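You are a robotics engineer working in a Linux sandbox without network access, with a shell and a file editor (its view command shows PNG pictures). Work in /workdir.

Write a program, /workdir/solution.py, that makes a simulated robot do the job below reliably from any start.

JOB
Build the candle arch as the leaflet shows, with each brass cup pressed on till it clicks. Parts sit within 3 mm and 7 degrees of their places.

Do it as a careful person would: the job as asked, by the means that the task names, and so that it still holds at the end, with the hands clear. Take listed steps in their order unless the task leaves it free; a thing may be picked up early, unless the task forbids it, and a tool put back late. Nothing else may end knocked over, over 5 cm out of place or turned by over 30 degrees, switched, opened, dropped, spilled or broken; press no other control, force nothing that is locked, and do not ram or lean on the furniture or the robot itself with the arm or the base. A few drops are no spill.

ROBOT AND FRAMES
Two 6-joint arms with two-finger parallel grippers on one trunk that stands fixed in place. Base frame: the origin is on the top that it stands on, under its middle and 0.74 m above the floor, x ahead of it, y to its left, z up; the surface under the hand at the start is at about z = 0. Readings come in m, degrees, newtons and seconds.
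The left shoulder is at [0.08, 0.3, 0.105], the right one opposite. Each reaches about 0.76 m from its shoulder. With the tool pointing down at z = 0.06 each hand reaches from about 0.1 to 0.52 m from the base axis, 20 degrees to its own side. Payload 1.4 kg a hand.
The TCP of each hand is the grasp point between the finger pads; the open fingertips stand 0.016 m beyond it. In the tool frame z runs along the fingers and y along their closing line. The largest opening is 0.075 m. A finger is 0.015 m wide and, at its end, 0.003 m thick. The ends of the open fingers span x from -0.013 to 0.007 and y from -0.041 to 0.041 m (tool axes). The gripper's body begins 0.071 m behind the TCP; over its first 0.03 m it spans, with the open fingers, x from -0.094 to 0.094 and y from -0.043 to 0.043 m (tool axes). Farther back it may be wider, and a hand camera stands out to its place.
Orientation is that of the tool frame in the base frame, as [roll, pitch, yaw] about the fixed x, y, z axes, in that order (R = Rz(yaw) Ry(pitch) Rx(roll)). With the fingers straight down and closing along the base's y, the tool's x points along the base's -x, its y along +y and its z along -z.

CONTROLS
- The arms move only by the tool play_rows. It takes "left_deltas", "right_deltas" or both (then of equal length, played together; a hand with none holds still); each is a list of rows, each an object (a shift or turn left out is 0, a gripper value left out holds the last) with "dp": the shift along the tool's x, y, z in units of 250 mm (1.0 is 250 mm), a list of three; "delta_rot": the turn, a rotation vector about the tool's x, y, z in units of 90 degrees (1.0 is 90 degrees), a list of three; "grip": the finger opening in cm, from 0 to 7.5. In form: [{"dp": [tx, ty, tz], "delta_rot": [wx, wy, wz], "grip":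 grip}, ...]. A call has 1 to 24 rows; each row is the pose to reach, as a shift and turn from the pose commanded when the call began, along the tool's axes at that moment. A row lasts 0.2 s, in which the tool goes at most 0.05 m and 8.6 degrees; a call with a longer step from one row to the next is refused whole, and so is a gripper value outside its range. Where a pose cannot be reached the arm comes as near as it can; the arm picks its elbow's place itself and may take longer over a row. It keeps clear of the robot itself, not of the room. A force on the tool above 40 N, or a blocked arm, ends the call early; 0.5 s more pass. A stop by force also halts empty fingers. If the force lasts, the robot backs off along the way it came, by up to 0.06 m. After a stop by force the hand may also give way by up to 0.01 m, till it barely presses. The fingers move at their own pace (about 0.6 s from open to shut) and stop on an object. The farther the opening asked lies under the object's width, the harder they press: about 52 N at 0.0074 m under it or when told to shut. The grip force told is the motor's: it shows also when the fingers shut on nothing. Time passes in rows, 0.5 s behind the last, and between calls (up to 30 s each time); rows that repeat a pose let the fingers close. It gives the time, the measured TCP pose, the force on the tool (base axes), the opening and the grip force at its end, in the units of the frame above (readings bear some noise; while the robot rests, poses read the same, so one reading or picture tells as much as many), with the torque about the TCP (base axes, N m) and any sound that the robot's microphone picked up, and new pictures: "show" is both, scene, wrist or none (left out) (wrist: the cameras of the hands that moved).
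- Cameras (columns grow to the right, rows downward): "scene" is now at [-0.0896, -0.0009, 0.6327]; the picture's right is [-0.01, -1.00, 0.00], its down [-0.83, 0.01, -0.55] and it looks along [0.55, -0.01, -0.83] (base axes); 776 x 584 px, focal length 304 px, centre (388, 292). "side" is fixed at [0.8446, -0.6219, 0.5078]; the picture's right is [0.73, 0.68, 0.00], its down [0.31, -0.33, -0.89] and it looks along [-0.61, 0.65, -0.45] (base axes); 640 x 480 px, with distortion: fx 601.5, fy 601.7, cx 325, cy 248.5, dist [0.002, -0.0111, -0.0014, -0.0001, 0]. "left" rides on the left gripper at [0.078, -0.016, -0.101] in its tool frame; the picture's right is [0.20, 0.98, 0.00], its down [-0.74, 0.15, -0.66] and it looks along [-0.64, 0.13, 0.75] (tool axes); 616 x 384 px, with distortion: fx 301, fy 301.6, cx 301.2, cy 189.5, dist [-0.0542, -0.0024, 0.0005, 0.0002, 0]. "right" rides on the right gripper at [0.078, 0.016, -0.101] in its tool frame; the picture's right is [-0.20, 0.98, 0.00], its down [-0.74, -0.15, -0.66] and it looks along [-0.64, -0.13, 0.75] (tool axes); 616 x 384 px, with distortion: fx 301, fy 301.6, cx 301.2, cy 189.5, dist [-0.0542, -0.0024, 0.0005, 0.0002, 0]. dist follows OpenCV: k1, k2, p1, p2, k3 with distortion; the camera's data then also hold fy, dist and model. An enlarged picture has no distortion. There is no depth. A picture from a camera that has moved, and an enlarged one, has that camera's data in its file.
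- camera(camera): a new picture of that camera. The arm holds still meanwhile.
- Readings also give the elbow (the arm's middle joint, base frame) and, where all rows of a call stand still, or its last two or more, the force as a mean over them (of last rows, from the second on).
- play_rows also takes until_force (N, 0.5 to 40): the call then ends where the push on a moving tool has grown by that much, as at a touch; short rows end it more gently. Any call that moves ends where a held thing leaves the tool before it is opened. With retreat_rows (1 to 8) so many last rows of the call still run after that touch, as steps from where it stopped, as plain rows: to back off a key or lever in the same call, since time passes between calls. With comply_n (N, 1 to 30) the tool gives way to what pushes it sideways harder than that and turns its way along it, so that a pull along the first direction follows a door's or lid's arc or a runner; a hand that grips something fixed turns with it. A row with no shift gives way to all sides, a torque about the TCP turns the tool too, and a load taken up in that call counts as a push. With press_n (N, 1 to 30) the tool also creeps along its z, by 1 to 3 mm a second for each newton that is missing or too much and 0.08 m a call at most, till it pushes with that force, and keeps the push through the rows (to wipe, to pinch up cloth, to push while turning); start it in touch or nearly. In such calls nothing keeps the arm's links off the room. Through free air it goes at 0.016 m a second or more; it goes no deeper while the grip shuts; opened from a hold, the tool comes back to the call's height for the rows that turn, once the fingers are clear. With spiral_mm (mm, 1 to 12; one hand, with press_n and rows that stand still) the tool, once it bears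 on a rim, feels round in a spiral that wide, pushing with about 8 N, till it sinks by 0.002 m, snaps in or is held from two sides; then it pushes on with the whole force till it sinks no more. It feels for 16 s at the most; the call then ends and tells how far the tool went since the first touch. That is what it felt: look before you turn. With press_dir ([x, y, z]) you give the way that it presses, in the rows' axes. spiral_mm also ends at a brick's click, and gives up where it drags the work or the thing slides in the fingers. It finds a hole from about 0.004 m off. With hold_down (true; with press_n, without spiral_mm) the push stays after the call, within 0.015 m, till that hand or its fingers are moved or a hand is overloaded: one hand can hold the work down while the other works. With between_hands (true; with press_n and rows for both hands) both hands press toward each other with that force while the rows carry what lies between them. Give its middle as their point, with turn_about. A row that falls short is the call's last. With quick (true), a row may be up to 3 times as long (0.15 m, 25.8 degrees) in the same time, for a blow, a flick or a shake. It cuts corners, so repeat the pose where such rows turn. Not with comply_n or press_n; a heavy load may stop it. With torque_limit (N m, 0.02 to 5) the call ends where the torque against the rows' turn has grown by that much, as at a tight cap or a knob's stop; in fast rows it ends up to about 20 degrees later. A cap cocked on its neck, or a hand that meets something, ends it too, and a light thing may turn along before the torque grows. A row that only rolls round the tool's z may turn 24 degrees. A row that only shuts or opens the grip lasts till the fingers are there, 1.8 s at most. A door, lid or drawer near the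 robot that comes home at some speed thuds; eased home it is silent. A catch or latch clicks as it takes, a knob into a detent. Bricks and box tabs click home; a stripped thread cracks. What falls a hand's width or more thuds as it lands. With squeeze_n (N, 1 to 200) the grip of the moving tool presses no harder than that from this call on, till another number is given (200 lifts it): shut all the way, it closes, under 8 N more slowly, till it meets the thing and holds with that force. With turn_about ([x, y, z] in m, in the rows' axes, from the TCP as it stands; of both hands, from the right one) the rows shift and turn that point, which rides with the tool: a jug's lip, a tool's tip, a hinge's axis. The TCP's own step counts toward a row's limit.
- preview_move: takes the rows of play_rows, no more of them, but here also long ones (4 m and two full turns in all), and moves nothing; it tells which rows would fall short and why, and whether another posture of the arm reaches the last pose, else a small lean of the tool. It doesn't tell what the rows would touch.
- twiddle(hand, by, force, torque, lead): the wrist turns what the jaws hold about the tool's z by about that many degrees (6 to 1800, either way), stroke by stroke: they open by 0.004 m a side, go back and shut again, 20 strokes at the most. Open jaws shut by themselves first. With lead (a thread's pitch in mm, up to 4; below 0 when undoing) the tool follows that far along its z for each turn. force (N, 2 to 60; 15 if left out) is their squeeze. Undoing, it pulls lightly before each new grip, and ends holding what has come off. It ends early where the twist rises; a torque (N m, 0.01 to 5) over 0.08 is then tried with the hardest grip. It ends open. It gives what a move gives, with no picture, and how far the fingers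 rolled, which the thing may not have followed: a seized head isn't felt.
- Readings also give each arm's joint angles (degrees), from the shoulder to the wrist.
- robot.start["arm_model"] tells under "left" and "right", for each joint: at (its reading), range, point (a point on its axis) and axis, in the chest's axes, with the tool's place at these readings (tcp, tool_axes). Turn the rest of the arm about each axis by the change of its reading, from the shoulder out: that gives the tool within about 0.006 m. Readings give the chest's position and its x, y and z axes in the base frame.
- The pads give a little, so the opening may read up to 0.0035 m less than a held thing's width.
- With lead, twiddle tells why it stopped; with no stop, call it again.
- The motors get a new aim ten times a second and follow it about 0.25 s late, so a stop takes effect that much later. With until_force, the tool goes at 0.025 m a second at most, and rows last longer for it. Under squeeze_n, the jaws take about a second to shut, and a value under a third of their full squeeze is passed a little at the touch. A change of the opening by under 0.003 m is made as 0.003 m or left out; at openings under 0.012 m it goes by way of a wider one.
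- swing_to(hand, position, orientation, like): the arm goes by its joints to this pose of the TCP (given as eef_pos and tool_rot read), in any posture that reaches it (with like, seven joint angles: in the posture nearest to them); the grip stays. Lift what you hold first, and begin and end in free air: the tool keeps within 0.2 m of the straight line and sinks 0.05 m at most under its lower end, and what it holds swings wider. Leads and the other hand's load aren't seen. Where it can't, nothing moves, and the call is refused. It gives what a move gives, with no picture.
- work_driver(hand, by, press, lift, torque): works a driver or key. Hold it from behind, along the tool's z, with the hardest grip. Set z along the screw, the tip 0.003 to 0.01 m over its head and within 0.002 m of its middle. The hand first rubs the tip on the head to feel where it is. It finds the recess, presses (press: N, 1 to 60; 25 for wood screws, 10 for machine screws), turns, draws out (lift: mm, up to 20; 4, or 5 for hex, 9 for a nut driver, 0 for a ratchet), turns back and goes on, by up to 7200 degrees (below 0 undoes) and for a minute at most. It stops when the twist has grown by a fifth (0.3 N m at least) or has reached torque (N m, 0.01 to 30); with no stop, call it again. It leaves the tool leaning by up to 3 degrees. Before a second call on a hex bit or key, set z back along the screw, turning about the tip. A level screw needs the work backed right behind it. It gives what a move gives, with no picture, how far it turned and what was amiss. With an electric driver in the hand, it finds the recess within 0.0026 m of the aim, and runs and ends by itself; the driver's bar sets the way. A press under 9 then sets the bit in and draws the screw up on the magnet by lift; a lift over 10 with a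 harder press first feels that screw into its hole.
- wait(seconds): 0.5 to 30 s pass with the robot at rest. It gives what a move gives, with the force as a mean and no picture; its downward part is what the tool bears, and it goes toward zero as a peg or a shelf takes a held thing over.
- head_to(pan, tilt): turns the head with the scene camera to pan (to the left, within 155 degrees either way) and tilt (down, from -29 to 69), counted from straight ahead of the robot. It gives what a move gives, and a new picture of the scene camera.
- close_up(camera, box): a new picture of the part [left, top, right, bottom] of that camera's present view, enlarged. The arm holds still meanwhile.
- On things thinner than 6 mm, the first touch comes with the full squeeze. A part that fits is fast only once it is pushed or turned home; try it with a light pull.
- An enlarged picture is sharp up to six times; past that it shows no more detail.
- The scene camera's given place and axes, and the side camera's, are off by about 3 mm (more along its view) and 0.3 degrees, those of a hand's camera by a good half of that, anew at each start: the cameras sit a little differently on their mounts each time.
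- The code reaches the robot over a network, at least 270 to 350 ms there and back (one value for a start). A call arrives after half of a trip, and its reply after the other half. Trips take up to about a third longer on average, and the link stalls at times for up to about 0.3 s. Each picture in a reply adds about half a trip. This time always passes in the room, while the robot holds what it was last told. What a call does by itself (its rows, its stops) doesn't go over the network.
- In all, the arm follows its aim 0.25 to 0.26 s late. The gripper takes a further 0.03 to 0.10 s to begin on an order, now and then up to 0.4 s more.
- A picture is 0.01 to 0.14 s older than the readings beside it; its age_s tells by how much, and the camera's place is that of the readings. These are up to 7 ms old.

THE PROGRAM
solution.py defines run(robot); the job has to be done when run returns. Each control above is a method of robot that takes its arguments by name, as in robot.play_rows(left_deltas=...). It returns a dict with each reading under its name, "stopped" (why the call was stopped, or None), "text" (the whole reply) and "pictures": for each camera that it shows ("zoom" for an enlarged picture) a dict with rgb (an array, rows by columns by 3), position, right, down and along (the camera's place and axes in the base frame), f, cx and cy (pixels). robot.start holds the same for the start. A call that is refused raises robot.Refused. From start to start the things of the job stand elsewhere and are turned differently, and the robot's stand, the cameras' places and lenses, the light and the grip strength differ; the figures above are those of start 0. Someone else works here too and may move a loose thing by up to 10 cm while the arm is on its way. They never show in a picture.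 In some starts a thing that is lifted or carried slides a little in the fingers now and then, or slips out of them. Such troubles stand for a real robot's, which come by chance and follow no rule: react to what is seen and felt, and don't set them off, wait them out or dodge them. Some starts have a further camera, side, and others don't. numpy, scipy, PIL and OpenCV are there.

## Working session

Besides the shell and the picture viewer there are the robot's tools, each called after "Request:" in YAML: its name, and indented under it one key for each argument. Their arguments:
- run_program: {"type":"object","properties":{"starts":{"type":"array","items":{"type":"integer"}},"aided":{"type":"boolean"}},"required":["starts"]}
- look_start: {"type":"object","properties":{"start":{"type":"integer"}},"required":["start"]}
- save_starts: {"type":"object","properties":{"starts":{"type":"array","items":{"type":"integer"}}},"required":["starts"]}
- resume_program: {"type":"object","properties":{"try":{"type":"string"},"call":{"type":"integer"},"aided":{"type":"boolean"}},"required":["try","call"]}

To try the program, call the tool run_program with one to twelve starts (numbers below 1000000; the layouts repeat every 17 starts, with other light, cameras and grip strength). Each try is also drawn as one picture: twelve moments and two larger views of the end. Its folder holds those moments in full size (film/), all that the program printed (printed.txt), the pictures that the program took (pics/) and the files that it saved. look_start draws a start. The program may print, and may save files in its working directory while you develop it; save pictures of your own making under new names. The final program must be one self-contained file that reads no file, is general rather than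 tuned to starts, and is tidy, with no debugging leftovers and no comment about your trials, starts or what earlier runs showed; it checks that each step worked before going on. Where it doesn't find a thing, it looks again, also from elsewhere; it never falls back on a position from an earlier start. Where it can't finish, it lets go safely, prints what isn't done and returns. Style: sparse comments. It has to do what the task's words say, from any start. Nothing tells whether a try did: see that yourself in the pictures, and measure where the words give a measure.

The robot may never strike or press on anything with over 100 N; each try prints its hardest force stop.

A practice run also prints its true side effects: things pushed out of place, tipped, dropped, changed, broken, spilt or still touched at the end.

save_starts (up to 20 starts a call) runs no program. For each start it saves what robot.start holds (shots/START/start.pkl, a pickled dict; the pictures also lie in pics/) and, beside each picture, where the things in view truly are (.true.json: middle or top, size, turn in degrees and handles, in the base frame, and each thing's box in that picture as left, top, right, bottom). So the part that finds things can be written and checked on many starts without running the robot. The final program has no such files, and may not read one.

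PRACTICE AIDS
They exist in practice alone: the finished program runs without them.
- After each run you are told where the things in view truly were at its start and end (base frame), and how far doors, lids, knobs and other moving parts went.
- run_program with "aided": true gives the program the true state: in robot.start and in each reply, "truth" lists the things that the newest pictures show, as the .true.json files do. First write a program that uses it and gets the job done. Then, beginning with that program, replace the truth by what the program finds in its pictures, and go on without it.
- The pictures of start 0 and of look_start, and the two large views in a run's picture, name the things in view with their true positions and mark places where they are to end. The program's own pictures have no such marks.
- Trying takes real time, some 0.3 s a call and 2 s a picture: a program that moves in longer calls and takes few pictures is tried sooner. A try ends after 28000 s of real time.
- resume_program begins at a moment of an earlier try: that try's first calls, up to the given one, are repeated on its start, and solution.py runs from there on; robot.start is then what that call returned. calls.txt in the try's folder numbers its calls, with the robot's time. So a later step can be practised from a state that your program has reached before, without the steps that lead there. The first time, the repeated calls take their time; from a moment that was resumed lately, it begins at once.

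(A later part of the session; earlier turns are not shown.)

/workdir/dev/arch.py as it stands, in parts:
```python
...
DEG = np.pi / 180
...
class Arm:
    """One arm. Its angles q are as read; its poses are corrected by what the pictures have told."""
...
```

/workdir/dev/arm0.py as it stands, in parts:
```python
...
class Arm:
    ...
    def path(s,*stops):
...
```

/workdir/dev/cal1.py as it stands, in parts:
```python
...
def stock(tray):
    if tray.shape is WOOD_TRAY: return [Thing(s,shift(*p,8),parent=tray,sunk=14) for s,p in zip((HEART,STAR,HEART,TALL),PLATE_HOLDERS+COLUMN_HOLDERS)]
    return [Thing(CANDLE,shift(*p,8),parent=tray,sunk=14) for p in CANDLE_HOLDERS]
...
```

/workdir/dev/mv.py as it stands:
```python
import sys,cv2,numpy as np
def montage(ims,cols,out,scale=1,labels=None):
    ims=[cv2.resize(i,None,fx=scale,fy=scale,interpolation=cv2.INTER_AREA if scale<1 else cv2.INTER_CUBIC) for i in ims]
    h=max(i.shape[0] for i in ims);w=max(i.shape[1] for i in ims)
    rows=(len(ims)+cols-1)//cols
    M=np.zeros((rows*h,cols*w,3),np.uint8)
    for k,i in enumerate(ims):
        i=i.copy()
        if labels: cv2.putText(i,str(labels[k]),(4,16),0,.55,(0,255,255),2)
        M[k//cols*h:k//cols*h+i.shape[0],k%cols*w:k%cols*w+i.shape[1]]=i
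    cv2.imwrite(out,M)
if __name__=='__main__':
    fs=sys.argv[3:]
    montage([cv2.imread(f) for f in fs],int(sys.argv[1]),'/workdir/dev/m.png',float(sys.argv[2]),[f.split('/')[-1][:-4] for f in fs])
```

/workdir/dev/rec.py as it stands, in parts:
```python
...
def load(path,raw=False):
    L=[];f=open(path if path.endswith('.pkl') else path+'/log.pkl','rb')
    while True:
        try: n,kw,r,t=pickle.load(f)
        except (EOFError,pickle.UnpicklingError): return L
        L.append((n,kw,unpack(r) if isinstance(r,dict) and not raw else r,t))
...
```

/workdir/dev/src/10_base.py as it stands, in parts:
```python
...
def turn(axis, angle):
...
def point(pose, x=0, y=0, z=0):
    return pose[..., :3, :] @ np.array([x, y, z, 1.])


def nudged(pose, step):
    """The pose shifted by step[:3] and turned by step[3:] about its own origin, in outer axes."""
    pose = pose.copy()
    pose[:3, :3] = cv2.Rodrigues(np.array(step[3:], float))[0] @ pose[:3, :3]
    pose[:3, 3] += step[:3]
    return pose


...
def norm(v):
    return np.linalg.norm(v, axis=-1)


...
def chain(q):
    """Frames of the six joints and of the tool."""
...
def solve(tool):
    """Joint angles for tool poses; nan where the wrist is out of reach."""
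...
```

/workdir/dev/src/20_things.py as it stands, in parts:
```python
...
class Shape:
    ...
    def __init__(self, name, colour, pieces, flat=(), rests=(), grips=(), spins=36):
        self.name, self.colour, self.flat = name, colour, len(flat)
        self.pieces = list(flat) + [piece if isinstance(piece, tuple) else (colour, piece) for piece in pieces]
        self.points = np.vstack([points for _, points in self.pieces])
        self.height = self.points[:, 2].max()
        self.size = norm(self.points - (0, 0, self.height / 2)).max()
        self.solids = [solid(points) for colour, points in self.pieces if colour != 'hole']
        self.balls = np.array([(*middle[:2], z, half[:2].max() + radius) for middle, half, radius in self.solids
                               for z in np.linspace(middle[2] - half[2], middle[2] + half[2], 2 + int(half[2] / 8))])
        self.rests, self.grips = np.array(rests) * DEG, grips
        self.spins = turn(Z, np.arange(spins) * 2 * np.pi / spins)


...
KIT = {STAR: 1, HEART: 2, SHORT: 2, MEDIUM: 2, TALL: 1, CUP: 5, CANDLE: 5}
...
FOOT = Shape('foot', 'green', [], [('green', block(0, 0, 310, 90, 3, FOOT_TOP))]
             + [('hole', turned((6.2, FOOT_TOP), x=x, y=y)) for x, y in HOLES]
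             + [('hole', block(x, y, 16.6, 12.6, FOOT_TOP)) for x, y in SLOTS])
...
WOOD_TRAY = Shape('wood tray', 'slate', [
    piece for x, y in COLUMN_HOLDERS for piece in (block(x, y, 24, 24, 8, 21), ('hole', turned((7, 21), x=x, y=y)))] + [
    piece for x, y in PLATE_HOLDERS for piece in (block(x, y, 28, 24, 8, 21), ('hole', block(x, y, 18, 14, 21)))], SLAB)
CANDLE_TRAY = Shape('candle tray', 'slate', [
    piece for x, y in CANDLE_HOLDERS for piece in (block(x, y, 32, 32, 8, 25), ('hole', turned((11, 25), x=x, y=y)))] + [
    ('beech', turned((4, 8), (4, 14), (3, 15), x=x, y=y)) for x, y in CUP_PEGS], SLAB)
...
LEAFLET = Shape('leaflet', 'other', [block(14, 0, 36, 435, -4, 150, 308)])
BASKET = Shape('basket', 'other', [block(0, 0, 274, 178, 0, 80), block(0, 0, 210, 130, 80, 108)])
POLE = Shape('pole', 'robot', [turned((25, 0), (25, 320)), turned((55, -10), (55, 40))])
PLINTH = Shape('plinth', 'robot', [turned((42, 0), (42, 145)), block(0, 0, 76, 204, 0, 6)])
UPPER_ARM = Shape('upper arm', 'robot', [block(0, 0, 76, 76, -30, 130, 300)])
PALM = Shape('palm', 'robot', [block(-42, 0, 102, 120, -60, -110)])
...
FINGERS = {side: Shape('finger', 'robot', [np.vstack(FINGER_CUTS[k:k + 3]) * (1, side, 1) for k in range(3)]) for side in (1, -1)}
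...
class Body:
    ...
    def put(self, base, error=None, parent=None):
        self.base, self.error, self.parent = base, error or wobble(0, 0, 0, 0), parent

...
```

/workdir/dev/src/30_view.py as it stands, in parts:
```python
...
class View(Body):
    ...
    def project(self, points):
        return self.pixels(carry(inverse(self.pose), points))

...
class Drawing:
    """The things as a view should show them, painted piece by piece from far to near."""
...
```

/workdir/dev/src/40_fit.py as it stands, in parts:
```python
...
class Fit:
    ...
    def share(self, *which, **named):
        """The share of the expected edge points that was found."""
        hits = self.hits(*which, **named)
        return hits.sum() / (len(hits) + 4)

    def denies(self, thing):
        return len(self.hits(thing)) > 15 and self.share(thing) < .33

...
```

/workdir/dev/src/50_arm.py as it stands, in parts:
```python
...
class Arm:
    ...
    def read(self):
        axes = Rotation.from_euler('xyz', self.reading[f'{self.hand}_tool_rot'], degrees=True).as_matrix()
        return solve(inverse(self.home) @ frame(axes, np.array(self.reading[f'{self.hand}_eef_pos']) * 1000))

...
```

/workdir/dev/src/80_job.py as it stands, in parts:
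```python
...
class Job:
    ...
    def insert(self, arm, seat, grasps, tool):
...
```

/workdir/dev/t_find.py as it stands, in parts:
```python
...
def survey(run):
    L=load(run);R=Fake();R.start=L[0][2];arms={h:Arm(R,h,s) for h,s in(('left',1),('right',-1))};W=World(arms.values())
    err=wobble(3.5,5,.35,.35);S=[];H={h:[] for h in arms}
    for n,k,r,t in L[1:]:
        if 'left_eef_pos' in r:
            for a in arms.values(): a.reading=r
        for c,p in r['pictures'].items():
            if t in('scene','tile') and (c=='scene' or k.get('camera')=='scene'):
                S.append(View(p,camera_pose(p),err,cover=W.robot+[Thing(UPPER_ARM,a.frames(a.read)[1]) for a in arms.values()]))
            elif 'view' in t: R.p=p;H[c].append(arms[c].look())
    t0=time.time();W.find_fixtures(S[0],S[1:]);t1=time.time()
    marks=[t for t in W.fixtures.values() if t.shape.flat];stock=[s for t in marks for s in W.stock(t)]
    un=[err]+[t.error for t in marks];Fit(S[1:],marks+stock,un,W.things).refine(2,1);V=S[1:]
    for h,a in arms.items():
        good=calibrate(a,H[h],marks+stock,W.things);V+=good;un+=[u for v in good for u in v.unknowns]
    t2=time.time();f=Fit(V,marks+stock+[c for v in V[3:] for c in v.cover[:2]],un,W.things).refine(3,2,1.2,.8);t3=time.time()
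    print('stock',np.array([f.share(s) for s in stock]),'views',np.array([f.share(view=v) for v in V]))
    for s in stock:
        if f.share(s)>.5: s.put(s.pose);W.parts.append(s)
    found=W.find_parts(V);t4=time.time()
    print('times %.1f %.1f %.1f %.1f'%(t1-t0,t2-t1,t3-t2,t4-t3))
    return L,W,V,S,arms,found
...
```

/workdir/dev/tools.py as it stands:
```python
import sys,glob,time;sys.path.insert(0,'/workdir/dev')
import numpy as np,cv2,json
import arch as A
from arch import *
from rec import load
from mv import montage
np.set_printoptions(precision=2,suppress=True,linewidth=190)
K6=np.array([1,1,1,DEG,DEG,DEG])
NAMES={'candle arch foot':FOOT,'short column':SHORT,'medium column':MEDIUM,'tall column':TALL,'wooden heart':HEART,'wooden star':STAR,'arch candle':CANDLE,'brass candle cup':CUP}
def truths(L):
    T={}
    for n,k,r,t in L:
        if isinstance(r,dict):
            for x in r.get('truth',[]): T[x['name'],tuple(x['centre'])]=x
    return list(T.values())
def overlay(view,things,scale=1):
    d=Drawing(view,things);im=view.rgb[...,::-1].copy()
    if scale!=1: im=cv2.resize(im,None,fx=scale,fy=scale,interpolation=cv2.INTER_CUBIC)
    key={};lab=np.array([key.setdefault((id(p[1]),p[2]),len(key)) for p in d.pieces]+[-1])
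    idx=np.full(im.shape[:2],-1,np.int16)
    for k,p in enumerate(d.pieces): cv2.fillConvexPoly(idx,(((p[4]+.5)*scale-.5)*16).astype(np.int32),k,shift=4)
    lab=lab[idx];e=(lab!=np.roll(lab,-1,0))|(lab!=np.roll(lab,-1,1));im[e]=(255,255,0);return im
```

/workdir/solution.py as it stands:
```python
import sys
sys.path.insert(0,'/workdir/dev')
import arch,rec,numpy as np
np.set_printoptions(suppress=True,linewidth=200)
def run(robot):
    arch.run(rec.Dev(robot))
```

View /workdir/runs/012_start5/film.png

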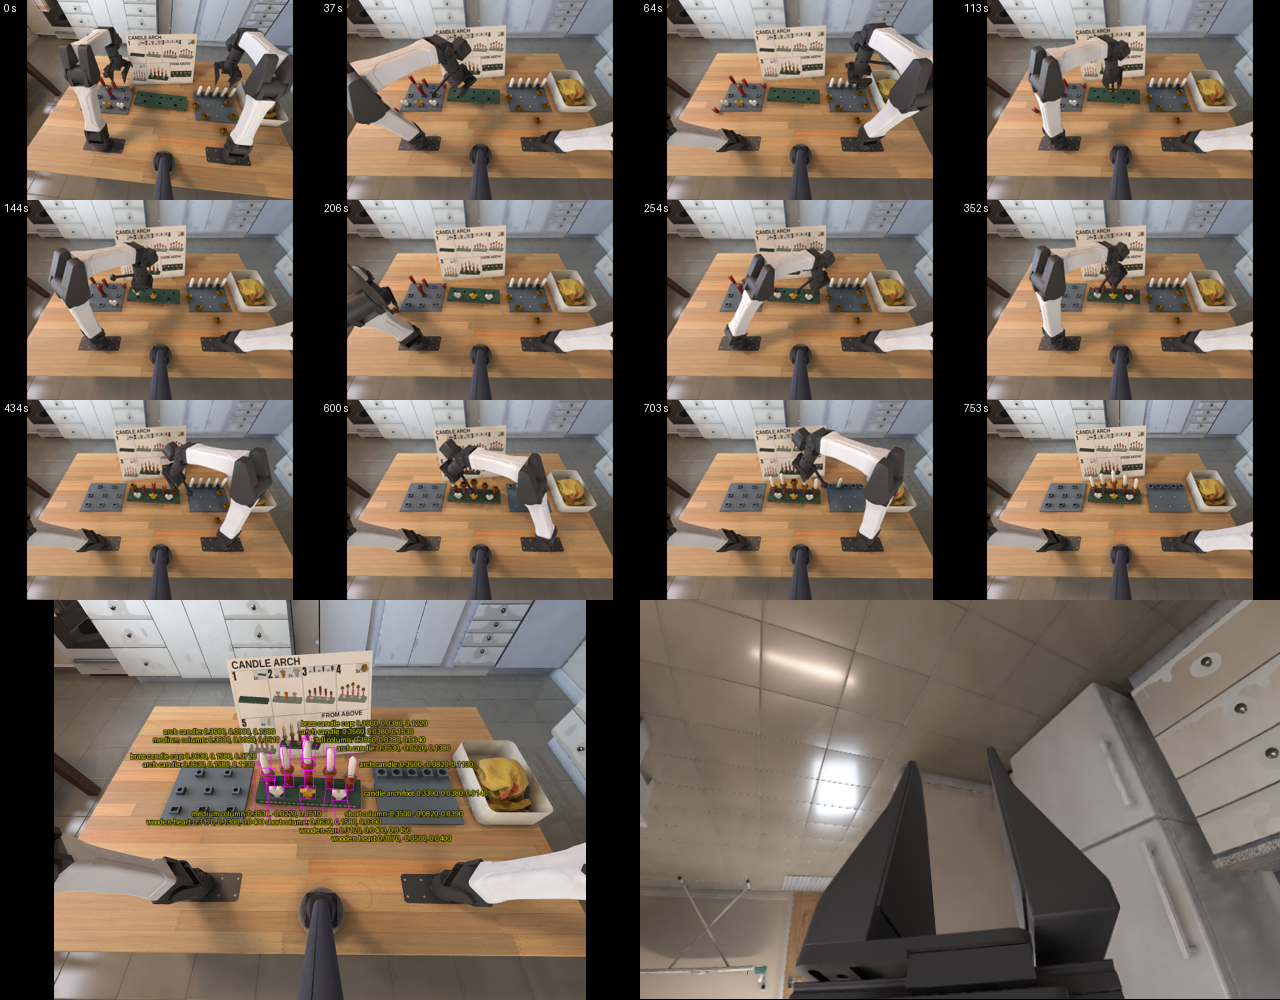

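```bash
cd /workdir
grep -v "^    \[fit\|guesses\|    fit " runs/012_start5/printed.txt | head -190 | cut -c1-220
```

```text
fixture foot [0.   1.96 0.54]
fixture wood tray [0.   2.5  1.48 0.41 0.4 ]
fixture candle tray [0.   2.37 0.95]
fixture leaflet 1.53
fixture basket 1.27
calibrate left 7 [0.8 2.3 1.5 3.9 1.2 1.3 2.2] [-0.1  0.8  0.4  3.8 -2.1  7.8] [22.1 -1.3 -2.3]
calibrate right 7 [2.1 0.6 1.7 0.7 1.  0.5 1.3] [-0.5  0.6  0.3  1.6 -0.7  5.9] [ 7.1 -3.4 -1.5]
stock [0.65 0.54 0.78 0.89 0.81 0.79 0.79 0.82 0.77]
missing []
plan left 144 cost 1.4 direct
pick star [274.6 344.6  39. ] moved [-0.3  0.3  0. ] share 0.74 84 posture [-0.    0.01 -0.02  0.19 -0.01 -0.03]
  gap 44.2 miss [ 0.2 -0.  -0.3] force [1.3 1.2 2.4]
insert star share 0.84 0.94 hold [ 0.4  0.5 -1.2] [ 0.   0.7 -0.1] foot [-0.9  0.2] posture [ 0.01 -0.01 -0.01  0.13  0.07  0.02] owner [-0.9  0.2  0.   0.   0.   0.1]
  above [-0.6  0.5 19.7] [ 0.9 -1.2  0.6]
  down True [-0.3 -0.   0.3] [-0.5  0.7  0.1] 
  press 15 [-0.6 -0.6 -1.3] [-0.1  1.8 13.2] 
  press 25 [-1.2 -0.4 -2.6] [-0.9  1.5 22. ] 
  eased [-0.   0.6 -0.1] [-1.3  2.1  0.3]
  left 0.71 [-0.1  0.  -0.3 -1.5 -0.3  0. ] foot [-0.8 -0.1]
plan left 46 cost 1.1 direct
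pick heart [275.7 424.3  34. ] moved [ 0.4 -0.2  0. ] share 0.79 84 posture [0.01 0.01 0.02 0.06 0.12 0.02]
  gap 10.7 miss [-0.6  0.  -0.3] force [-1.4 -0.3  0.6]
insert heart share 0.87 0.97 hold [-0.   0.1  0.1] [ 0.2 -0.   0. ] foot [0.8 0.9] posture [-0.03  0.01  0.01  0.01 -0.12  0.  ] owner [ 0.8  0.9  0.   0.   0.  -0. ]
  above [ 0.2 -0.8 20.2] [ 1.  -1.1 -0.8]
  down True [-0.2 -0.1  1.1] [-0.9  1.4  0.8] 
  press 15 [ 1.5 -1.2 -0.5] [-1.3  1.6 15.7] 
  press 25 [ 1.2 -1.7 -1.2] [-0.5 -0.5 24.6] 
  eased [-0.5  0.1  1.1] [-2.1  1.1  1.8]
  left 0.92 [ 0.   0.1  1.3 -0.3  0.4  0. ] foot [0.1 0.1]
plan left 48 cost 1.3 direct
pick heart [274.  264.6  34. ] moved [-0.4  0.3  0. ] share 0.9 82 posture [ 0.01  0.03 -0.01  0.02 -0.01 -0.04]
  gap 10.7 miss [-0.4  0.  -0.6] force [1.7 0.  2.3]
insert heart share 0.87 0.9 hold [-0.3  0.1  0.6] [0.1 0.9 0.1] foot [ 0.7 -1.1] posture [ 0.02  0.02  0.03  0.03  0.01 -0.01] owner [ 0.7 -1.1  0.   0.   0.   0.1]
  above [ 0.5  0.8 19.4] [-1.   1.2 -0.4]
  down True [ 0.8  1.3 16.4] [-0.3 -0.4 -0.2] 
insert heart share 0.87 0.93 hold [-0.  -0.  -0.2] [-0.  -0.3  0.1] foot [-0.2 -0.2] posture [-0.06  0.08  0.06 -0.01 -0.1   0.05] owner [-0.2 -0.2  0.   0.   0.   0.1]
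  above [ 0.6  0.6 19.2] [ 1.4 -1.3  0.7]
  down True [-0.1  0.2  1.3] [-1.5  1.4 -0.7] 
  press 15 [-0.5 -0.5 -0.6] [-2.4  3.2 13.6] 
  press 25 [-0.7 -1.1 -2.1] [-2.   1.9 22.4] 
  eased [-0.2  0.1  1.3] [-3.   3.6 -0.8]
  left 0.91 [ 0.  -0.1  1.3  0.2  0.3  0. ] foot [0.6 0.4]
plan left 48 cost 0.5 direct
pick short column [231.5 470.1  26.7] moved [-0.5  0.2 -0.2] share 0.83 91 posture [-0.02  0.08  0.07  0.12  0.24 -0.01]
  gap 20.5 miss [-0.   0.   0.1] force [-0.2  0.6  0.7]
insert short column share 0.69 0.88 hold [-0.5  0.3  0.9] [-0.2  1.2  0. ] foot [ 0.2 -0.4] posture [ 0.03 -0.04  0.03 -0.07  0.07 -0.09] owner [ 0.2 -0.4  0.   0.   0.  -0.2]
  above [-0.1  0.4 20.7] [ 0.6 -1.1  0.4]
  down True [-0.3 -0.9 -0.3] [0.4 1.3 2. ] 
  press 15 [-0.  -1.9 -1.6] [ 1.1  0.2 15.2] 
  press 25 [-0.7 -2.4 -2.8] [-0.2 -0.5 22.8] 
  eased [-0.3 -0.8  0.1] [ 1.1  1.1 -0.4]
  left 0.74 [ 0.1 -0.  -0.7  1.1 -0.4  0. ] foot [ 0.4 -0.2]
plan left 50 cost 0.7 direct
pick short column [397.  227.9  34.5] moved [-0.5 -0.3 -0.1] share 0.83 90 posture [ 0.02 -0.02 -0.04  0.01  0.03  0.01]
  gap 20.8 miss [-1.1 -0.  -0.1] force [-1.4  0.6 -0.7]
insert short column share 0.7 0.92 hold [0.  0.2 1.2] [-0.2  0.9  0. ] foot [-0.3  0.2] posture [ 0.06  0.09  0.05 -0.06  0.04 -0.03] owner [-0.3  0.2  0.   0.   0.   0. ]
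  above [ 0.4  0.4 20.6] [ 1.4 -1.8 -0.5]
  down True [ 0.2 -0.1  0.4] [-2.4  3.6  0.1] 
  press 15 [ 0.1 -1.5 -2.5] [-2.5  3.5 14.3] 
  press 25 [-1.1 -1.8 -4.6] [-1.9  3.8 23.6] 
  eased [ 0.4 -0.4  1.4] [-3.3  3.4 -0.9]
  left 0.77 [ 0.1 -0.  -0.4  0.3 -0.3  0. ] foot [0.1 0.1]
plan left 50 cost 0.6 direct
pick medium column [413.5 343.8  47.1] moved [-0.3  0.8  0. ] share 0.84 99 posture [-0.04 -0.   -0.04  0.24  0.01  0.03]
  gap 20.5 miss [-0.  -0.  -1.6] force [-0.7 -0.6  1.5]
insert medium column share 0.79 0.85 hold [ 0.  -0.1  1.2] [0.4 0.7 0. ] foot [ 0.1 -0.7] posture [ 0.03 -0.02 -0.01 -0.03  0.04 -0.01] owner [ 0.1 -0.7  0.   0.   0.  -0.2]
  above [-0.3 -0.4 19.6] [ 2.3 -1.7 -0.8]
  down True [-0.4 -0.4  0.1] [-2.9  1.5  0.1] 
  press 15 [-1.8 -0.8 -1.6] [-4.1  2.7 14.7] 
  press 25 [-2.2 -3.4 -4.3] [-3.4  2.6 26.6] 
  eased [-1.1  0.3  0.2] [-2.5  2.5  1.6]
  left 0.78 [ 0.1 -0.   0.1  0.4  0.1  0. ] foot [1.4 0.6]
plan left 50 cost 0.7 direct
pick medium column [441.2 431.5  47.3] moved [ 1.  -0.2  0.1] share 0.83 99 posture [ 0.01 -0.03  0.01  0.13  0.01 -0.01]
  gap 20.5 miss [0.5 0.  0.2] force [1.  0.5 0.4]
insert medium column share 0.72 0.73 hold [-0.4  0.1  0. ] [-0.2 -0.1  0. ] foot [-1.   0.5] posture [-0.    0.09  0.04 -0.01 -0.02  0.03] owner [-1.   0.5  0.   0.   0.   0.1]
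  above [ 0.6  1.3 22.2] [0.1 0.8 1. ]
  down True [ 0.9 -0.9 -0.6] [ 0.5 -1.8  1.1] 
  press 15 [-0.3 -1.1 -3.1] [ 0.8 -1.2 16. ] 
  press 25 [-1.4 -2.  -5.4] [-1.  -0.7 22.4] 
  eased [ 0.9 -0.3 -0.7] [ 1.8 -2.5  0.6]
  left 0.73 [-0.1  0.1  0.5  0.1 -0.7  0. ] foot [-0.1 -0.1]
plan left 50 cost 0.8 direct
pick tall column [343.6 343.8  60. ] moved [-0.1 -0.4  0. ] share 0.88 93 posture [ 0.01 -0.03 -0.04  0.08  0.05 -0.01]
  gap 20.5 miss [-0.6 -0.  -0.7] force [ 0.2 -0.2  1.1]
insert tall column share 0.7 0.8 hold [ 0.1  0.  -0.2] [-0.2 -0.3  0. ] foot [-0.9 -1.1] posture [ 0.05 -0.    0.    0.02 -0.06 -0.03] owner [-0.9 -1.1  0.   0.   0.  -0.2]
  above [ 1.6  0.8 21.4] [-1.8  1.6 -1.5]
  down False [ 0.1  0.8 -1.6] [ 1.8 -1.2  5.2] 
  press 15 [-0.2 -0.1 -3.5] [ 1.3 -1.6 20.6] 
  press 25 [-1.5 -2.6 -6.5] [ 1.1 -0.8 26.6] 
  eased [ 1.   0.3 -1.6] [ 2.3 -1.2  4.1]
  left 0.7 [ 0.1 -0.  -0.8  0.  -0.   0. ] foot [0.7 1. ]
plan left 23 cost 0.9 direct
pick cup [ 324.  -170.    21.9] moved [ 0.2  0.1 -0.1] share 0.68 60 posture [0.   0.06 0.06 0.12 0.27 0.08]
  gap 24.0 miss [ 0.5 -0.  -0.6] force [0.5 1.4 1.6]
insert cup share 0.82 0.76 hold [-0.5  0.2 -0.8] [-0.1  0.5  0. ] foot [ 0.6 -1.6] posture [ 0.04 -0.12 -0.07  0.07  0.08 -0.05] owner [-0.2 -0.1 -0.1  1.4 -1.3  0. ]
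  above [-0.8  0.5 10. ] [ 0.2 -1.   0.3]
  down True [ 0.6 -0.1  1.3] [-1.2  3.7  2.1] 
  press 15 [-0.1 -0.6 -1.9] [-1.8  3.3 13.8] 
  press 25 [-2.2 -0.7 -3.5] [-1.7  2.3 21.5] heard: snap
  press 35 [-6.1 -0.7 -8.3] [ 0.   1.5 21.9] 
  press 45 [ -6.9  -1.6 -10. ] [-3.3  2.2 31.5] 
  eased [ 0.1 -0.   1.5] [ 1.2  1.  -0.1]
  left 0.77 [ 0.1 -0.2  0.3  0.2 -0.1  0. ] foot [0.8 0.3]
plan right 21 cost 0.6 direct
pick cup [ 254.5 -214.3   21.9] moved [1.3 1.2 0.1] share 0.72 59 posture [-0.04 -0.05 -0.    0.01 -0.09  0.04]
  gap 24.0 miss [ 1.   0.  -0.5] force [0.5 0.5 2.9]
insert cup share 0.77 0.8 hold [ 0.2 -0.2  0.6] [-0.   1.2  0. ] foot [-1.1  0.5] posture [-0.06  0.02  0.01 -0.03 -0.01  0.08] owner [-0.   0.1 -0.   0.6  0.3  0. ]
  above [ 1.7 -0.8 10.2] [1.4 0.9 0. ]
  down True [1.3 0.2 0.2] [-1.7 -1.6  1.5] 
  press 15 [ 2.2  0.3 -1.9] [-1.2 -0.9 15.4] 
  press 25 [ 2.5 -0.8 -3.8] [-2.8 -1.2 21.1] heard: snap
  press 35 [ 3.  -3.8 -9.3] [-2.9 -1.3 26.6] 
  press 45 [  1.8  -4.6 -10.6] [-2.3 -1.9 35.2] 
  eased [ 1.   0.3 -0.4] [-0.8 -1.4  0. ]
  left 0.8 [-0.1  0.  -0.5  0.1 -0.2  0. ] foot [ 1.1 -0.3]
plan right 25 cost 1.6 direct
pick cup [ 358.7 -361.3   22.7] moved [ 1.5 -1.2 -0. ] share 0.7 71 posture [0.03 0.05 0.06 0.07 0.11 0.04]
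  gap 24.299999999999997 miss [-0.2  0.   0.6] force [-0.4  0.6  1.1]
insert cup share 0.61 0.79 hold [-0.8 -0.2 -0.6] [-0.  -0.4  0. ] foot [-1.5 -0.6] posture [-0.05  0.01  0.    0.17  0.13  0.01] owner [-0.   0.   0.1 -0.1 -0.4  0. ]
  above [ 0.3 -0.2 12. ] [1.9 2.2 0.5]
  down False [0.4 0.7 0.9] [-2.1 -1.6  5.7] 
  press 15 [ 0.1  2.1 -3.1] [-3.8 -3.4 17. ] 
  press 25 [ 0.4  1.5 -7.7] [-5.1 -5.  22.6] heard: snap
  press 35 [ -0.2   1.  -14. ] [-4.1 -5.9 27.2] 
  press 45 [ -0.1   5.9 -16.6] [-4.5 -4.8 32.3] 
  eased [-0.6  8.3  0.1] [-3.1 -2.7 -3. ]
  left 0.6 [0.1 0.  0.  0.  0.1 0. ] foot [-2.9 -2.6]
plan right 21 cost 0.8 direct
pick cup [ 267.5 -369.3   21.9] moved [0.7 0.1 0.1] share 0.68 58 posture [-0.02  0.05  0.1   0.02  0.09  0.02]
  gap 24.299999999999997 miss [-0.7 -0.  -0.1] force [-0.5  0.1  0.5]
insert cup share 0.8 0.86 hold [-0.4 -0.2 -0.7] [0.1 0.9 0. ] foot [ 1.4 -0.1] posture [-0.01 -0.1  -0.04  0.15  0.11  0.11] owner [ 0.   0.1  0.1 -0.4 -0.3  0. ]
  above [-0.3 -0.2 11.7] [1.2 1.7 0.3]
  down True [-0.1 -0.6  1.3] [-1.3 -1.9  2.4] 
  press 15 [ 0.7 -0.7 -0.9] [-1.5 -1.2 14.6] 
  press 25 [-0.2 -1.9 -3.6] [-2.6 -2.  23.2] heard: snap
  press 35 [ 0.2 -3.4 -9.5] [-1.7 -2.5 26.7] 
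  press 45 [  0.6  -3.3 -10.8] [-1.4 -1.6 34.5] 
  eased [-0.4  1.  -0. ] [-2.6 -3.5 -1.3]
  left 0.87 [0.  0.  0.6 0.6 0.4 0. ] foot [ 0.5 -0.1]
plan left 27 cost 2.2 direct
pick cup [ 178.1 -307.7   14.3] moved [-0.8 -1.3  0. ] share 0.56 71 posture [0.02 0.05 0.08 0.24 0.21 0.09]
  gap 24.299999999999997 miss [ 1.7 -0.   2.7] force [0.  3.3 0.4]
insert cup share 0.41 0.83 hold [-0.5  0.2  0.1] [-0.1  0.5  0. ] foot [ 0.1 -0.1] posture [ 0.01 -0.02 -0.01 -0.13 -0.09 -0.08] owner [ 0.1  0.   0.1 -0.6  1.3  0. ]
  above [-0.2 -0.1 10.4] [0.8 0.1 0. ]
  down False [5.3 0.5 1. ] [-1.3 -0.1  5.3] 
  press 15 [ 8.1  0.2 -2.8] [-3.   0.4 13.8] 
  press 25 [ 7.3 -0.3 -8.2] [-2.  -0.2 17.8] 
  press 35 [  4.6  -2.4 -13.5] [-3.6  1.2 23.5] heard: snap
  press 45 [  5.8  -2.9 -15.3] [-3.   1.4 29.7] 
  eased [ 9.3 -0.7  0.1] [ 1.1 -1.8 -0.3]
  left 0.43 [ 0.  -0.  -0.6  0.3  0.7  0. ] foot [-0.  -2.1]
plan right 56 cost 1.4 direct
pick candle [ 410.4 -192.1   50. ] moved [0.6 0.5 0. ] share 0.61 50 posture [-0.04 -0.02  0.01  0.11 -0.01 -0.  ]
  gap 18.700000000000003 miss [0.  0.  0.1] force [-2.1  0.8 -0.4]
insert candle share 0.69 0.58 hold [-0.  -0.   0.9] [ 0.  -0.1  0. ] foot [-0.9 -0.8] posture [-0.02  0.01  0.03  0.21  0.08  0.04] owner [ 0.  -0.  -0.1  0.3  0.2  0. ]
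  above [-0.2 -0.9 20.4] [1.1 2.1 1. ]
  down False [0.5 2.4 0.2] [-1.4 -1.5  4.2] 
  press 15 [ 0.3  1.3 -4.1] [-4.1 -6.3 16.1] 
  press 25 [  0.2  -2.1 -12.7] [-4.1 -6.7 22.3] 
  eased [0.3 3.7 0.1] [-1.9 -2.   4.4]
  left 0.69 [-0.2  0.  -0.8  0.   0.   0. ] foot [-0.  -0.1]
plan right 52 cost 0.8 direct
pick candle [ 409.2 -288.1   50. ] moved [-0.6  0.   0. ] share 0.73 50 posture [-0.    0.01 -0.01  0.03  0.02  0.  ]
  gap 19.0 miss [-0.8  0.   0.5] force [ 2.  -0.6  0.8]
insert candle share 0.66 0.85 hold [ 0.3 -0.   1.7] [ 0.  -1.2  0. ] foot [0.8 1.8] posture [-0.06 -0.08 -0.01  0.1   0.04  0.04] owner [-0.1  0.  -0.   0.1  0.4  0. ]
  above [ 0.2 -0.4 20.4] [-0.8 -0.3  0.6]
  down True [0.3 1.8 0.3] [-0.8  0.  -1. ] 
  press 15 [-0.4  2.  -1.8] [-0.9 -0.8 15.8] 
  press 25 [-1.2  2.5 -4.8] [-0.4 -0.5 21.2] 
  eased [1.4 0.7 0.7] [-0.3  0.1 -1.8]
  left 0.68 [ 0.   0.1  1.3  0.2 -0.3  0. ] foot [-0.2  0.9]
plan right 54 cost 1.3 direct
pick candle [ 409.  -335.4   50. ] moved [-0.1 -1.4  0. ] share 0.75 50 posture [ 0.03 -0.02 -0.02  0.09  0.05 -0.01]
  gap 18.700000000000003 miss [-0.5 -0.   0.1] force [-0.3  0.4  2.4]
insert candle share 0.54 0.84 hold [0.2 0.1 1.9] [-0.  -0.4  0. ] foot [-0.8 -0.8] posture [-0.06  0.1   0.05  0.12 -0.04  0.05] owner [ 0.  -0.  -0.   0.3 -0.2  0. ]
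  above [ 1.2 -0.4 22.9] [-1.1 -1.7 -0.9]
  down False [2.4 0.3 1.2] [1.  2.6 4.8] 
  press 15 [ 0.2 -0.3 -2.8] [-0.3 -0.1 19.5] 
  press 25 [-1.5 -0.7 -7.2] [-0.8 -1.8 24.1] 
  eased [ 1.7 -0.4  1. ] [-0.9  0.3 -0.2]
  left 0.61 [-0.   0.1 -2.6 -0.3 -0.5  0. ] foot [-0.4 -1.1]
plan right 52 cost 1.0 direct
pick candle [ 408.3 -383.3   50. ] moved [-0.5  0.2  0. ] share 0.71 50 posture [-0.    0.02  0.01  0.04 -0.02 -0.02]
  gap 18.5 miss [ 0.3  0.  -0.8] force [-0.1  0.7  0.6]
insert candle share 0.6 0.83 hold [ 0.2 -0.1  1.8] [-0.1 -0.7  0. ] foot [1.2 0.3] posture [ 0.01 -0.05 -0.01  0.16 -0.01  0.02] owner [-0.   0.   0.   0.4  0.1  0. ]
  above [-0.6  0.5 19.1] [ 1.3  1.  -0.2]
  down True [0.  0.2 0.9] [-2.9 -2.   0.2] 
  press 15 [-0.8  0.4 -1.1] [-3.  -2.9 15.4] 
  press 25 [-2.   0.9 -3.8] [-3.  -2.  23.3] 
```

```bash
cd /workdir && cat > dev/steps.py <<'EOF'
from tools import *
run=sys.argv[1];a,b=int(sys.argv[2]),int(sys.argv[3])
L=load(run,raw=True)
class F:pass
R=F();R.start=L[0][2];arms={h:Arm(R,h,s) for h,s in(('left',1),('right',-1))}
prev=None
for i,(n,k,r,t) in enumerate(L):
    if not isinstance(r,dict): print(i,n,r);continue
    if 'left_eef_pos' not in r: continue
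    if n=='play_rows' and a<=i<=b:
        h='left' if 'left_deltas' in k else 'right';arm=arms[h];q0=arm.read;T0=chain(q0)[-1];row=k[h+'_deltas'][-1]
        T1=T0@nudged(np.eye(4),np.r_[np.array(row['dp'])*250,np.array(row['delta_rot'])*90*DEG]);arm.reading=r;q1=arm.read
        print(i,h[0],len(k[h+'_deltas']),'cmd',(solve(T1)-q0)/DEG,'err',(q1-solve(T1))/DEG,'mm',point(T1)-point(T0),point(chain(q1)[-1])-point(T1),r.get('heard',''),r['stopped'] or '')
    for arm in arms.values(): arm.reading=r
EOF
python3 dev/steps.py runs/012_start5 362 412 | cut -c1-230; python3 - <<'EOF'
import sys;sys.path.insert(0,'/workdir/dev')
from rec import load
L=load('/workdir/runs/012_start5',raw=True)
for i,(n,k,r,t) in enumerate(L):
    if isinstance(r,dict) and 'heard' in r['text']: print(i,repr(r.get('heard')),[l for l in r['text'].splitlines() if 'heard' in l])
print({r['stopped'] for n,k,r,t in L if isinstance(r,dict)})
EOF
```

```text
362 r 1 cmd [-0.18  1.43  0.61 -2.13  0.08 -0.53] err [ 0.18  0.04 -0.05  0.18 -0.22  0.11] mm [ 4.32 -1.56 -8.33] [-0.42  0.56 -0.17]  
363 r 2 cmd [ 0.  0.  0.  0.  0. -0.] err [-0.1  -0.26  0.37 -0.22  0.21 -0.34] mm [0. 0. 0.] [-0.9 -0.2 -0.3]  
364 r 4 cmd [ 0.09 -2.13 -8.   10.15 -0.05  0.09] err [ 0.13  0.08  0.23 -0.52 -0.01  0.02] mm [-0.43  0.52 43.18] [ 1.13  0.68 -0.98]  
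365 r 17 cmd [ 57.18  42.59 -77.27  34.95   5.28  -7.55] err [-0.19 -1.67  2.91 -0.94  0.14  0.27] mm [-45.08 434.35  87.17] [-2.02 -4.45 -0.47]  
367 r 2 cmd [  0.51  -5.77  14.82 -10.37  -0.72  -0.07] err [-0.08  1.39 -1.89  0.91  0.2  -0.24] mm [ -2.98  -0.15 -19.64] [ 2.08  2.35 -2.06]  
368 r 1 cmd [ 0.07 -1.23  1.77 -0.92  0.44  0.57] err [ 0.12 -0.35  0.66 -0.42 -0.32 -0.44] mm [-3.46 -0.68  1.41] [-0.14 -0.52 -0.31]  
369 r 1 cmd [-0.18  0.51 -0.78  0.72 -0.    0.12] err [ 0.03 -0.58  1.06 -0.81  0.05  0.09] mm [ 1.12 -0.99 -0.81] [-0.62 -0.01 -0.09]  
370 r 1 cmd [ 0.09  0.42 -0.94  0.5  -0.37 -0.41] err [-0.03 -0.19 -0.11 -0.14  0.05  0.41] mm [1.14 0.5  1.2 ] [0.16 0.6  2.4 ]  
371 r 10 cmd [ 0.02 -1.75  8.32 -6.92 -0.01  0.2 ] err [ 0.01  0.62 -1.5   1.24  0.15 -0.25] mm [  0.59   1.32 -23.35] [-0.09  0.48  1.75]  
372 r 4 cmd [ 0.02  1.33  0.88  2.75 -0.07  0.02] err [-0.   -1.44  0.06 -3.08 -0.07  0.03] mm [ -7.61 -10.36 -20.04] [ 6.81  8.86 15.94]  
373 r 3 cmd [ 0.01  1.02  0.31  1.97 -0.05  0.01] err [-0.1  -0.62 -0.19 -1.75  0.23 -0.08] mm [ -4.81  -6.56 -13.17] [4.51 5.66 8.77]  
374 r 6 cmd [-0.04 -2.78 -0.34 -5.14  0.13 -0.01] err [ 0.12  2.07  0.02  4.81 -0.36  0.04] mm [10.61 14.35 34.98] [ -9.61 -12.95 -26.68]  
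375 r 2 cmd [ 0. -0.  0. -0. -0.  0.] err [ 0.09  0.04  0.12 -0.06 -0.07  0.07] mm [0. 0. 0.] [-0.6  0.3 -0.9]  
376 r 6 cmd [-0.42 -4.73 -5.28 10.11  0.52 -0.48] err [-0.05  0.47 -0.58 -0.08 -0.36  0.27] mm [-16.96 -26.84  52.54] [ 2.46  1.24 -0.24]  
378 r 15 cmd [-64.86 -26.06  49.49 -14.67  -5.56  10.62] err [-0.01  0.55 -1.18  1.14  0.56 -0.62] mm [  44.18 -449.27  -85.14] [0.72 0.97 2.14]  
380 r 1 cmd [ 0.14 -0.61  0.89 -0.73 -0.19  0.42] err [-0.11  0.18  0.07 -0.17 -0.03  0.06] mm [-0.81  0.73 -0.72] [ 0.31 -0.73 -1.18]  
381 r 5 cmd [ -0.57   5.77   5.09 -10.73   0.51  -0.79] err [-0.02 -0.2   0.41 -0.46 -0.35  0.44] mm [ 18.65  -6.56 -49.07] [-0.25 -0.74 -0.53]  
382 r 1 cmd [ 0.08  1.04  0.11 -0.98  0.1  -0.28] err [-0.03  0.08  0.06 -0.22 -0.16 -0.04] mm [ 2.92 -0.03 -5.63] [ 0.38 -0.77 -0.57]  
383 r 2 cmd [ 0.  0.  0.  0. -0.  0.] err [-0.    0.17 -0.01 -0.08  0.02 -0.28] mm [0. 0. 0.] [ 0.2 -0.2 -0.9]  
384 r 4 cmd [ 0.07 -1.72 -8.07  9.81 -0.11  0.26] err [-0.04  0.02  0.37 -0.32  0.14 -0.33] mm [-0.53  0.42 43.3 ] [-0.37 -0.02 -1.8 ]  
385 r 18 cmd [ 55.83  12.96 -35.86  22.57   5.29  -9.25] err [-0.13 -0.19 -0.57  0.69 -0.05  0.14] mm [-53.72 361.72  87.26] [-0.48 -1.82  3.54]  
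387 r 3 cmd [ 0.21 -1.02  7.28 -5.9  -0.42 -0.15] err [-0.07  0.22 -0.05 -0.18  0.15  0.16] mm [  0.84   0.96 -25.53] [ 0.76  0.84 -1.07]  
388 r 1 cmd [ 0.07 -0.05 -0.21  0.48  0.49 -0.16] err [ 0.1   0.15 -0.11 -0.25 -0.43  0.04] mm [-2.22  0.38  0.99] [ 1.52  0.72 -0.19]  
389 r 1 cmd [-0.16 -0.16  0.36 -0.35  0.11 -0.04] err [ 0.12  0.15 -0.33  0.32 -0.1  -0.  ] mm [ 0.65 -0.52 -0.49] [-0.45  0.32  0.39]  
390 r 1 cmd [-0.06 -0.15  0.21 -0.02  0.1   0.01] err [ 0.14 -0.01  0.31 -0.14 -0.16  0.06] mm [-0.47 -0.6  -0.06] [-0.73  0.1  -1.44]  
391 r 10 cmd [ 0.09 -0.9   6.81 -5.91 -0.18  0.34] err [-0.16  0.12 -1.58  1.27  0.29 -0.3 ] mm [ -0.3    0.26 -24.5 ] [0.8  0.04 6.4 ]  stopped in row 10 (right hand): the force on the tool changed by as much as was asked; the co
392 r 3 cmd [ 0.01  1.08  0.76  1.63 -0.1  -0.01] err [-0.03 -1.2  -0.15 -2.01  0.19 -0.02] mm [ -6.23  -6.25 -12.62] [ 5.63  5.85 10.52]  
393 r 3 cmd [ 0.01  0.78  0.4   1.14 -0.07 -0.01] err [ 0.07 -0.26 -0.61 -0.74  0.03  0.04] mm [-4.   -4.   -8.33] [3.3  4.   5.63]  
394 r 4 cmd [-0.03 -2.01 -0.86 -2.92  0.16  0.02] err [ 0.06  1.68  0.3   2.89 -0.2  -0.03] mm [ 9.27  9.29 21.82] [ -7.97  -7.89 -16.62]  
395 r 2 cmd [ 0. -0.  0. -0. -0.  0.] err [-0.01 -0.01 -0.01  0.02  0.   -0.01] mm [0. 0. 0.] [ 0.  -0.1  0.1]  
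396 r 5 cmd [ -0.37  -2.19 -10.28  12.66   0.28  -0.6 ] err [ 0.02  0.3  -0.31 -0.07 -0.23  0.47] mm [-15.39 -17.67  55.82] [ 1.29  0.97 -0.22]  
398 r 12 cmd [-32.58 -23.53  48.12 -32.34  -2.26   3.46] err [-0.43 -0.37 -0.41  1.02  0.45 -0.42] mm [  38.66 -206.77  -90.48] [-2.06 -1.83  2.78]  
400 r 1 cmd [ 0.43  0.38  0.11 -0.88 -0.58  0.56] err [-0.14  0.11 -0.04  0.11  0.46 -0.48] mm [ 2.82  1.66 -1.29] [-0.22  0.14 -0.51]  
401 r 5 cmd [ -0.03   7.46   3.64 -11.11   0.11  -0.2 ] err [ 0.28  0.23 -0.14 -0.38 -0.06  0.34] mm [ 25.3    4.76 -45.28] [1.7  2.14 0.08]  
402 r 1 cmd [-0.19  1.01  0.47 -1.37 -0.31 -0.03] err [ 0.01  0.01  0.1   0.05 -0.03  0.03] mm [ 2.71 -1.57 -6.4 ] [-0.71 -0.13 -0.7 ]  
403 r 2 cmd [ 0.  0.  0.  0.  0. -0.] err [-0.03  0.14  0.01 -0.04  0.11 -0.03] mm [-0. -0. -0.] [ 0.   0.1 -0.8]  
404 r 4 cmd [-0.04 -2.12 -7.97 10.11  0.15 -0.11] err [-0.06  0.23  0.04 -0.2  -0.16  0.1 ] mm [-0.32  0.03 43.19] [ 0.72 -0.63 -1.29]  
405 r 14 cmd [ 38.96  26.4  -58.54  31.68  -1.03   2.34] err [ 0.45 -0.31  0.5  -0.03 -0.42  0.07] mm [-51.37 278.46 114.19] [-2.83  0.34 -0.39]  
407 r 2 cmd [-0.43 -5.46 13.13 -9.07  1.04  0.04] err [ 0.02  0.85 -0.87  0.45 -0.48 -0.02] mm [ -3.62  -4.78 -20.01] [ 2.22  0.68 -1.89]  
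408 r 1 cmd [ 0.1  -0.68  0.76 -0.46  0.16  0.01] err [-0.09 -0.48  0.83 -0.46 -0.14  0.02] mm [-1.83 -0.18  1.37] [ 0.03 -1.62 -0.57]  
409 r 1 cmd [ 0.03  0.64 -0.95  0.76  0.14 -0.19] err [-0.1  -0.62  0.92 -0.74  0.21 -0.04] mm [ 0.05  0.78 -0.4 ] [-0.25 -0.58  0.4 ]  
410 r 1 cmd [ 0.1   0.46 -0.8   0.44 -0.53  0.38] err [-0.12  0.32 -0.83  0.21  0.55 -0.39] mm [1.13 0.58 0.58] [0.97 1.72 2.12]  
411 r 10 cmd [ 0.05 -1.47  7.62 -6.49 -0.02  0.04] err [ 0.04  0.06 -0.03 -0.09 -0.17  0.3 ] mm [  0.72   1.36 -23.48] [ 0.28  0.44 -0.12]  
412 r 4 cmd [ 0.02  1.23  0.81  2.9   0.15 -0.01] err [ 0.06 -0.74 -1.14 -2.16 -0.24  0.05] mm [ -8.66  -9.35 -18.21] [ 7.56  8.65 15.31]  
218 'snap' ['heard: snap']
240 'snap' ['heard: snap']
261 'snap' ['heard: snap']
282 'snap' ['heard: snap']
311 'snap' ['heard: snap']
{None, "stopped in row 7 (left hand): the force on the tool changed by as much as was asked; the commanded pose now lies on the row's line, as far along as the tool got", "stopped in row 10 (left hand): the force on the tool changed by as much as was asked; the commanded pose now lies on the row's line, as far along as the tool got", "stopped in row 6 (right hand): the force on the tool changed by as much as was asked; the commanded pose now lies on the row's line, as far along as the tool got", "stopped in row 7 (right hand): the force on the tool changed by as much as was asked; the commanded pose now lies on the row's line, as far along as the tool got", "stopped in row 4 (left hand): the force on the tool changed by as much as was asked; the commanded pose now lies on the row's line, as far along as the tool got", "stopped in row 10 (right hand): the force on the tool changed by as much as was asked; the commanded pose now lies on the row's line, as far along as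 the tool got"}
```

```bash
cd /workdir && python3 - <<'EOF'
p='dev/t_find.py';s=open(p).read()
s=s.replace("stock=[s for t in marks for s in W.stock(t)]","stock=list(W.parts)")
s=s.replace("""    for s in stock:
        if f.share(s)>.5: s.put(s.pose);W.parts.append(s)
""","""    W.parts=[p for p in W.parts if not f.denies(p)]
    for v in V: v.maps={k:m for k,m in v.maps.items()}
    pickle.dump((W,V,truths(L)),open(f'/tmp/wv{run.split("start")[1]}.pkl','wb'))
""")
open(p,'w').write(s)
p='dev/src/20_things.py';s=open(p).read()
s=s.replace("""        self.spins = turn(Z, np.arange(spins) * 2 * np.pi / spins)
""","""        self.spins = turn(Z, np.arange(spins) * 2 * np.pi / spins)
""")
open(p,'w').write(s)
EOF
cat >> dev/tools.py <<'EOF'
import copyreg
SHAPES={s.name:s for s in [FOOT,WOOD_TRAY,CANDLE_TRAY,LEAFLET,BASKET,POLE,PLINTH,UPPER_ARM,PALM,*KIT]}
SHAPES.update({f'finger{k}':v for k,v in FINGERS.items()})
def get_shape(n): return SHAPES[n]
copyreg.pickle(Shape,lambda s:(get_shape,([k for k,v in SHAPES.items() if v is s][0],)))
def crops(views,things,at,size=45,px=200,plain=False):
    out=[]
    for v in views:
        u=v.project([at])[0];r=size*v.f/norm(point(v.pose)-at);k=px/(2*r)
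        M=np.array([[k,0,px/2-k*u[0]],[0,k,px/2-k*u[1]]])
        im=cv2.warpAffine(v.rgb[...,::-1],M,(px,px),flags=cv2.INTER_CUBIC)
        if not plain:
            d=Drawing(v,things);key={};lab=np.array([key.setdefault((id(p[1]),p[2]),len(key)) for p in d.pieces]+[-1]);idx=np.full((px,px),-1,np.int16)
            for j,p in enumerate(d.pieces): cv2.fillConvexPoly(idx,((p[4]*k+M[:,2])*16).clip(-1e6,1e6).astype(np.int32),j,shift=4)
            lab=lab[idx];im[(lab!=np.roll(lab,-1,0))|(lab!=np.roll(lab,-1,1))]=(255,255,0)
        out.append(im)
    return out
EOF
export OMP_NUM_THREADS=1 OPENBLAS_NUM_THREADS=1; (python3 dev/t_find.py 0 1 2 3 6 7 > /tmp/a.txt & python3 dev/t_find.py 9 10 11 13 14 16 > /tmp/b.txt; wait; cat /tmp/a.txt /tmp/b.txt | grep -v "^   \[" | cut -c1-200); du -sh /tmp/wv0.pkl
```

```text
START 0 missing [] ['foot', 'wood tray', 'candle tray', 'leaflet', 'basket'] ['times 3.9 4.6 2.1 8.2']
  gauge [-2.54  4.62  0.  ]  [0.68 0.57 0.78 0.87 0.86 0.85 0.86 0.8  0.72] 
START 1 missing [] ['foot', 'wood tray', 'candle tray', 'leaflet', 'basket'] ['times 5.4 4.0 2.3 11.9']
  gauge [0.09 2.76 0.  ]  [0.6  0.71 0.85 0.8  0.76 0.76 0.81 0.82 0.79] 
START 2 missing ['short column'] ['foot', 'wood tray', 'candle tray', 'leaflet', 'basket'] ['times 4.9 4.4 2.2 10.8']
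  gauge [-0.98  1.02  0.  ]  [0.75 0.65 0.84 0.89 0.81 0.85 0.87 0.83 0.75] 
    short column [485. 252.  11.] 90 err [-145.28 -191.2    24.05] 1
START 3 missing ['cup'] ['foot', 'wood tray', 'candle tray', 'leaflet', 'basket'] ['times 3.9 4.5 2.1 10.7']
  gauge [ 2.39 -0.99  0.  ]  [0.69 0.56 0.8  0.9  0.81 0.81 0.84 0.83 0.76] 
START 6 missing [] ['foot', 'wood tray', 'candle tray', 'leaflet', 'basket'] ['times 4.2 4.5 2.7 12.0']
  gauge [5.38 1.68 0.  ]  [0.72 0.6  0.78 0.83 0.81 0.8  0.77 0.8  0.74] 
    short column [471. 296.  11.] 90 err [-3.9   0.49  2.11] 101
START 7 missing [] ['foot', 'wood tray', 'candle tray', 'leaflet', 'basket'] ['times 4.4 5.6 2.5 10.2']
  gauge [-0.92 -1.88  0.  ]  [0.71 0.55 0.75 0.82 0.79 0.83 0.85 0.79 0.75] 
START 9 missing ['cup'] ['foot', 'wood tray', 'candle tray', 'leaflet', 'basket'] ['times 3.7 4.0 2.5 13.6']
  gauge [-1.94 -0.79  0.  ]  [0.56 0.54 0.76 0.86 0.85 0.8  0.84 0.8  0.69] 
    cup [ 233. -103.   17.] 43 err [ 50.74 -90.5    5.96] 0
    cup [ 171. -216.   16.] 25 err [-2.75  0.07  1.08] 48
START 10 missing ['short column', 'medium column', 'cup'] ['foot', 'wood tray', 'candle tray', 'leaflet', 'basket'] ['times 3.5 3.5 4.7 10.2']
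  gauge [0.27 2.53 0.  ]  [0.69 0.66 0.86 0.9  0.82 0.83 0.81 0.84 0.81] 
    short column [273. 422.  27.] 0 err [ 144.35 -214.85    7.71] 1
   NONE {'name': 'medium column', 'centre': [0.405, 0.129, 0.011], 'size': [0.022, 0.021, 0.078], 'yaw': 65.0, 'tilt': 90, 'foot_top_z': [-0.004, 0.026]}
   NONE {'name': 'medium column', 'centre': [0.369, 0.404, 0.047], 'size': [0.022, 0.021, 0.078], 'yaw': 62.0, 'tilt': 0, 'foot_top_z': [0.008, 0.087]}
    cup [ 227. -213.   17.] 33 err [107.52 -33.57   5.48] 0
START 11 missing [] ['foot', 'wood tray', 'candle tray', 'leaflet', 'basket'] ['times 4.6 3.5 2.1 9.4']
  gauge [0.33 1.14 0.  ]  [0.76 0.66 0.76 0.82 0.78 0.79 0.8  0.88 0.83] 
START 13 missing ['medium column'] ['foot', 'wood tray', 'candle tray', 'leaflet', 'basket'] ['times 3.3 3.8 2.4 9.9']
  gauge [-0.05 -3.21  0.  ]  [0.67 0.68 0.82 0.9  0.82 0.76 0.8  0.79 0.74] 
    medium column [490. 444.  11.] 90 err [1.1  9.59 4.77] 77
    medium column [320. 460.  11.] 90 err [171.1   -6.41   4.77] 77
START 14 missing [] ['foot', 'wood tray', 'candle tray', 'leaflet', 'basket'] ['times 4.6 4.9 2.4 13.1']
  gauge [ 0.31 -0.31  0.  ]  [0.68 0.63 0.87 0.9  0.83 0.82 0.87 0.82 0.73] 
START 16 missing ['cup'] ['foot', 'wood tray', 'candle tray', 'leaflet', 'basket'] ['times 5.6 7.2 3.0 9.2']
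  gauge [-1.71 -0.69  0.  ]  [0.58 0.51 0.73 0.8  0.82 0.84 0.85 0.84 0.74] 
    cup [222. -74.  17.] 29 err [ 78.35 -52.4    5.67] 1
156M	/tmp/wv0.pkl
```

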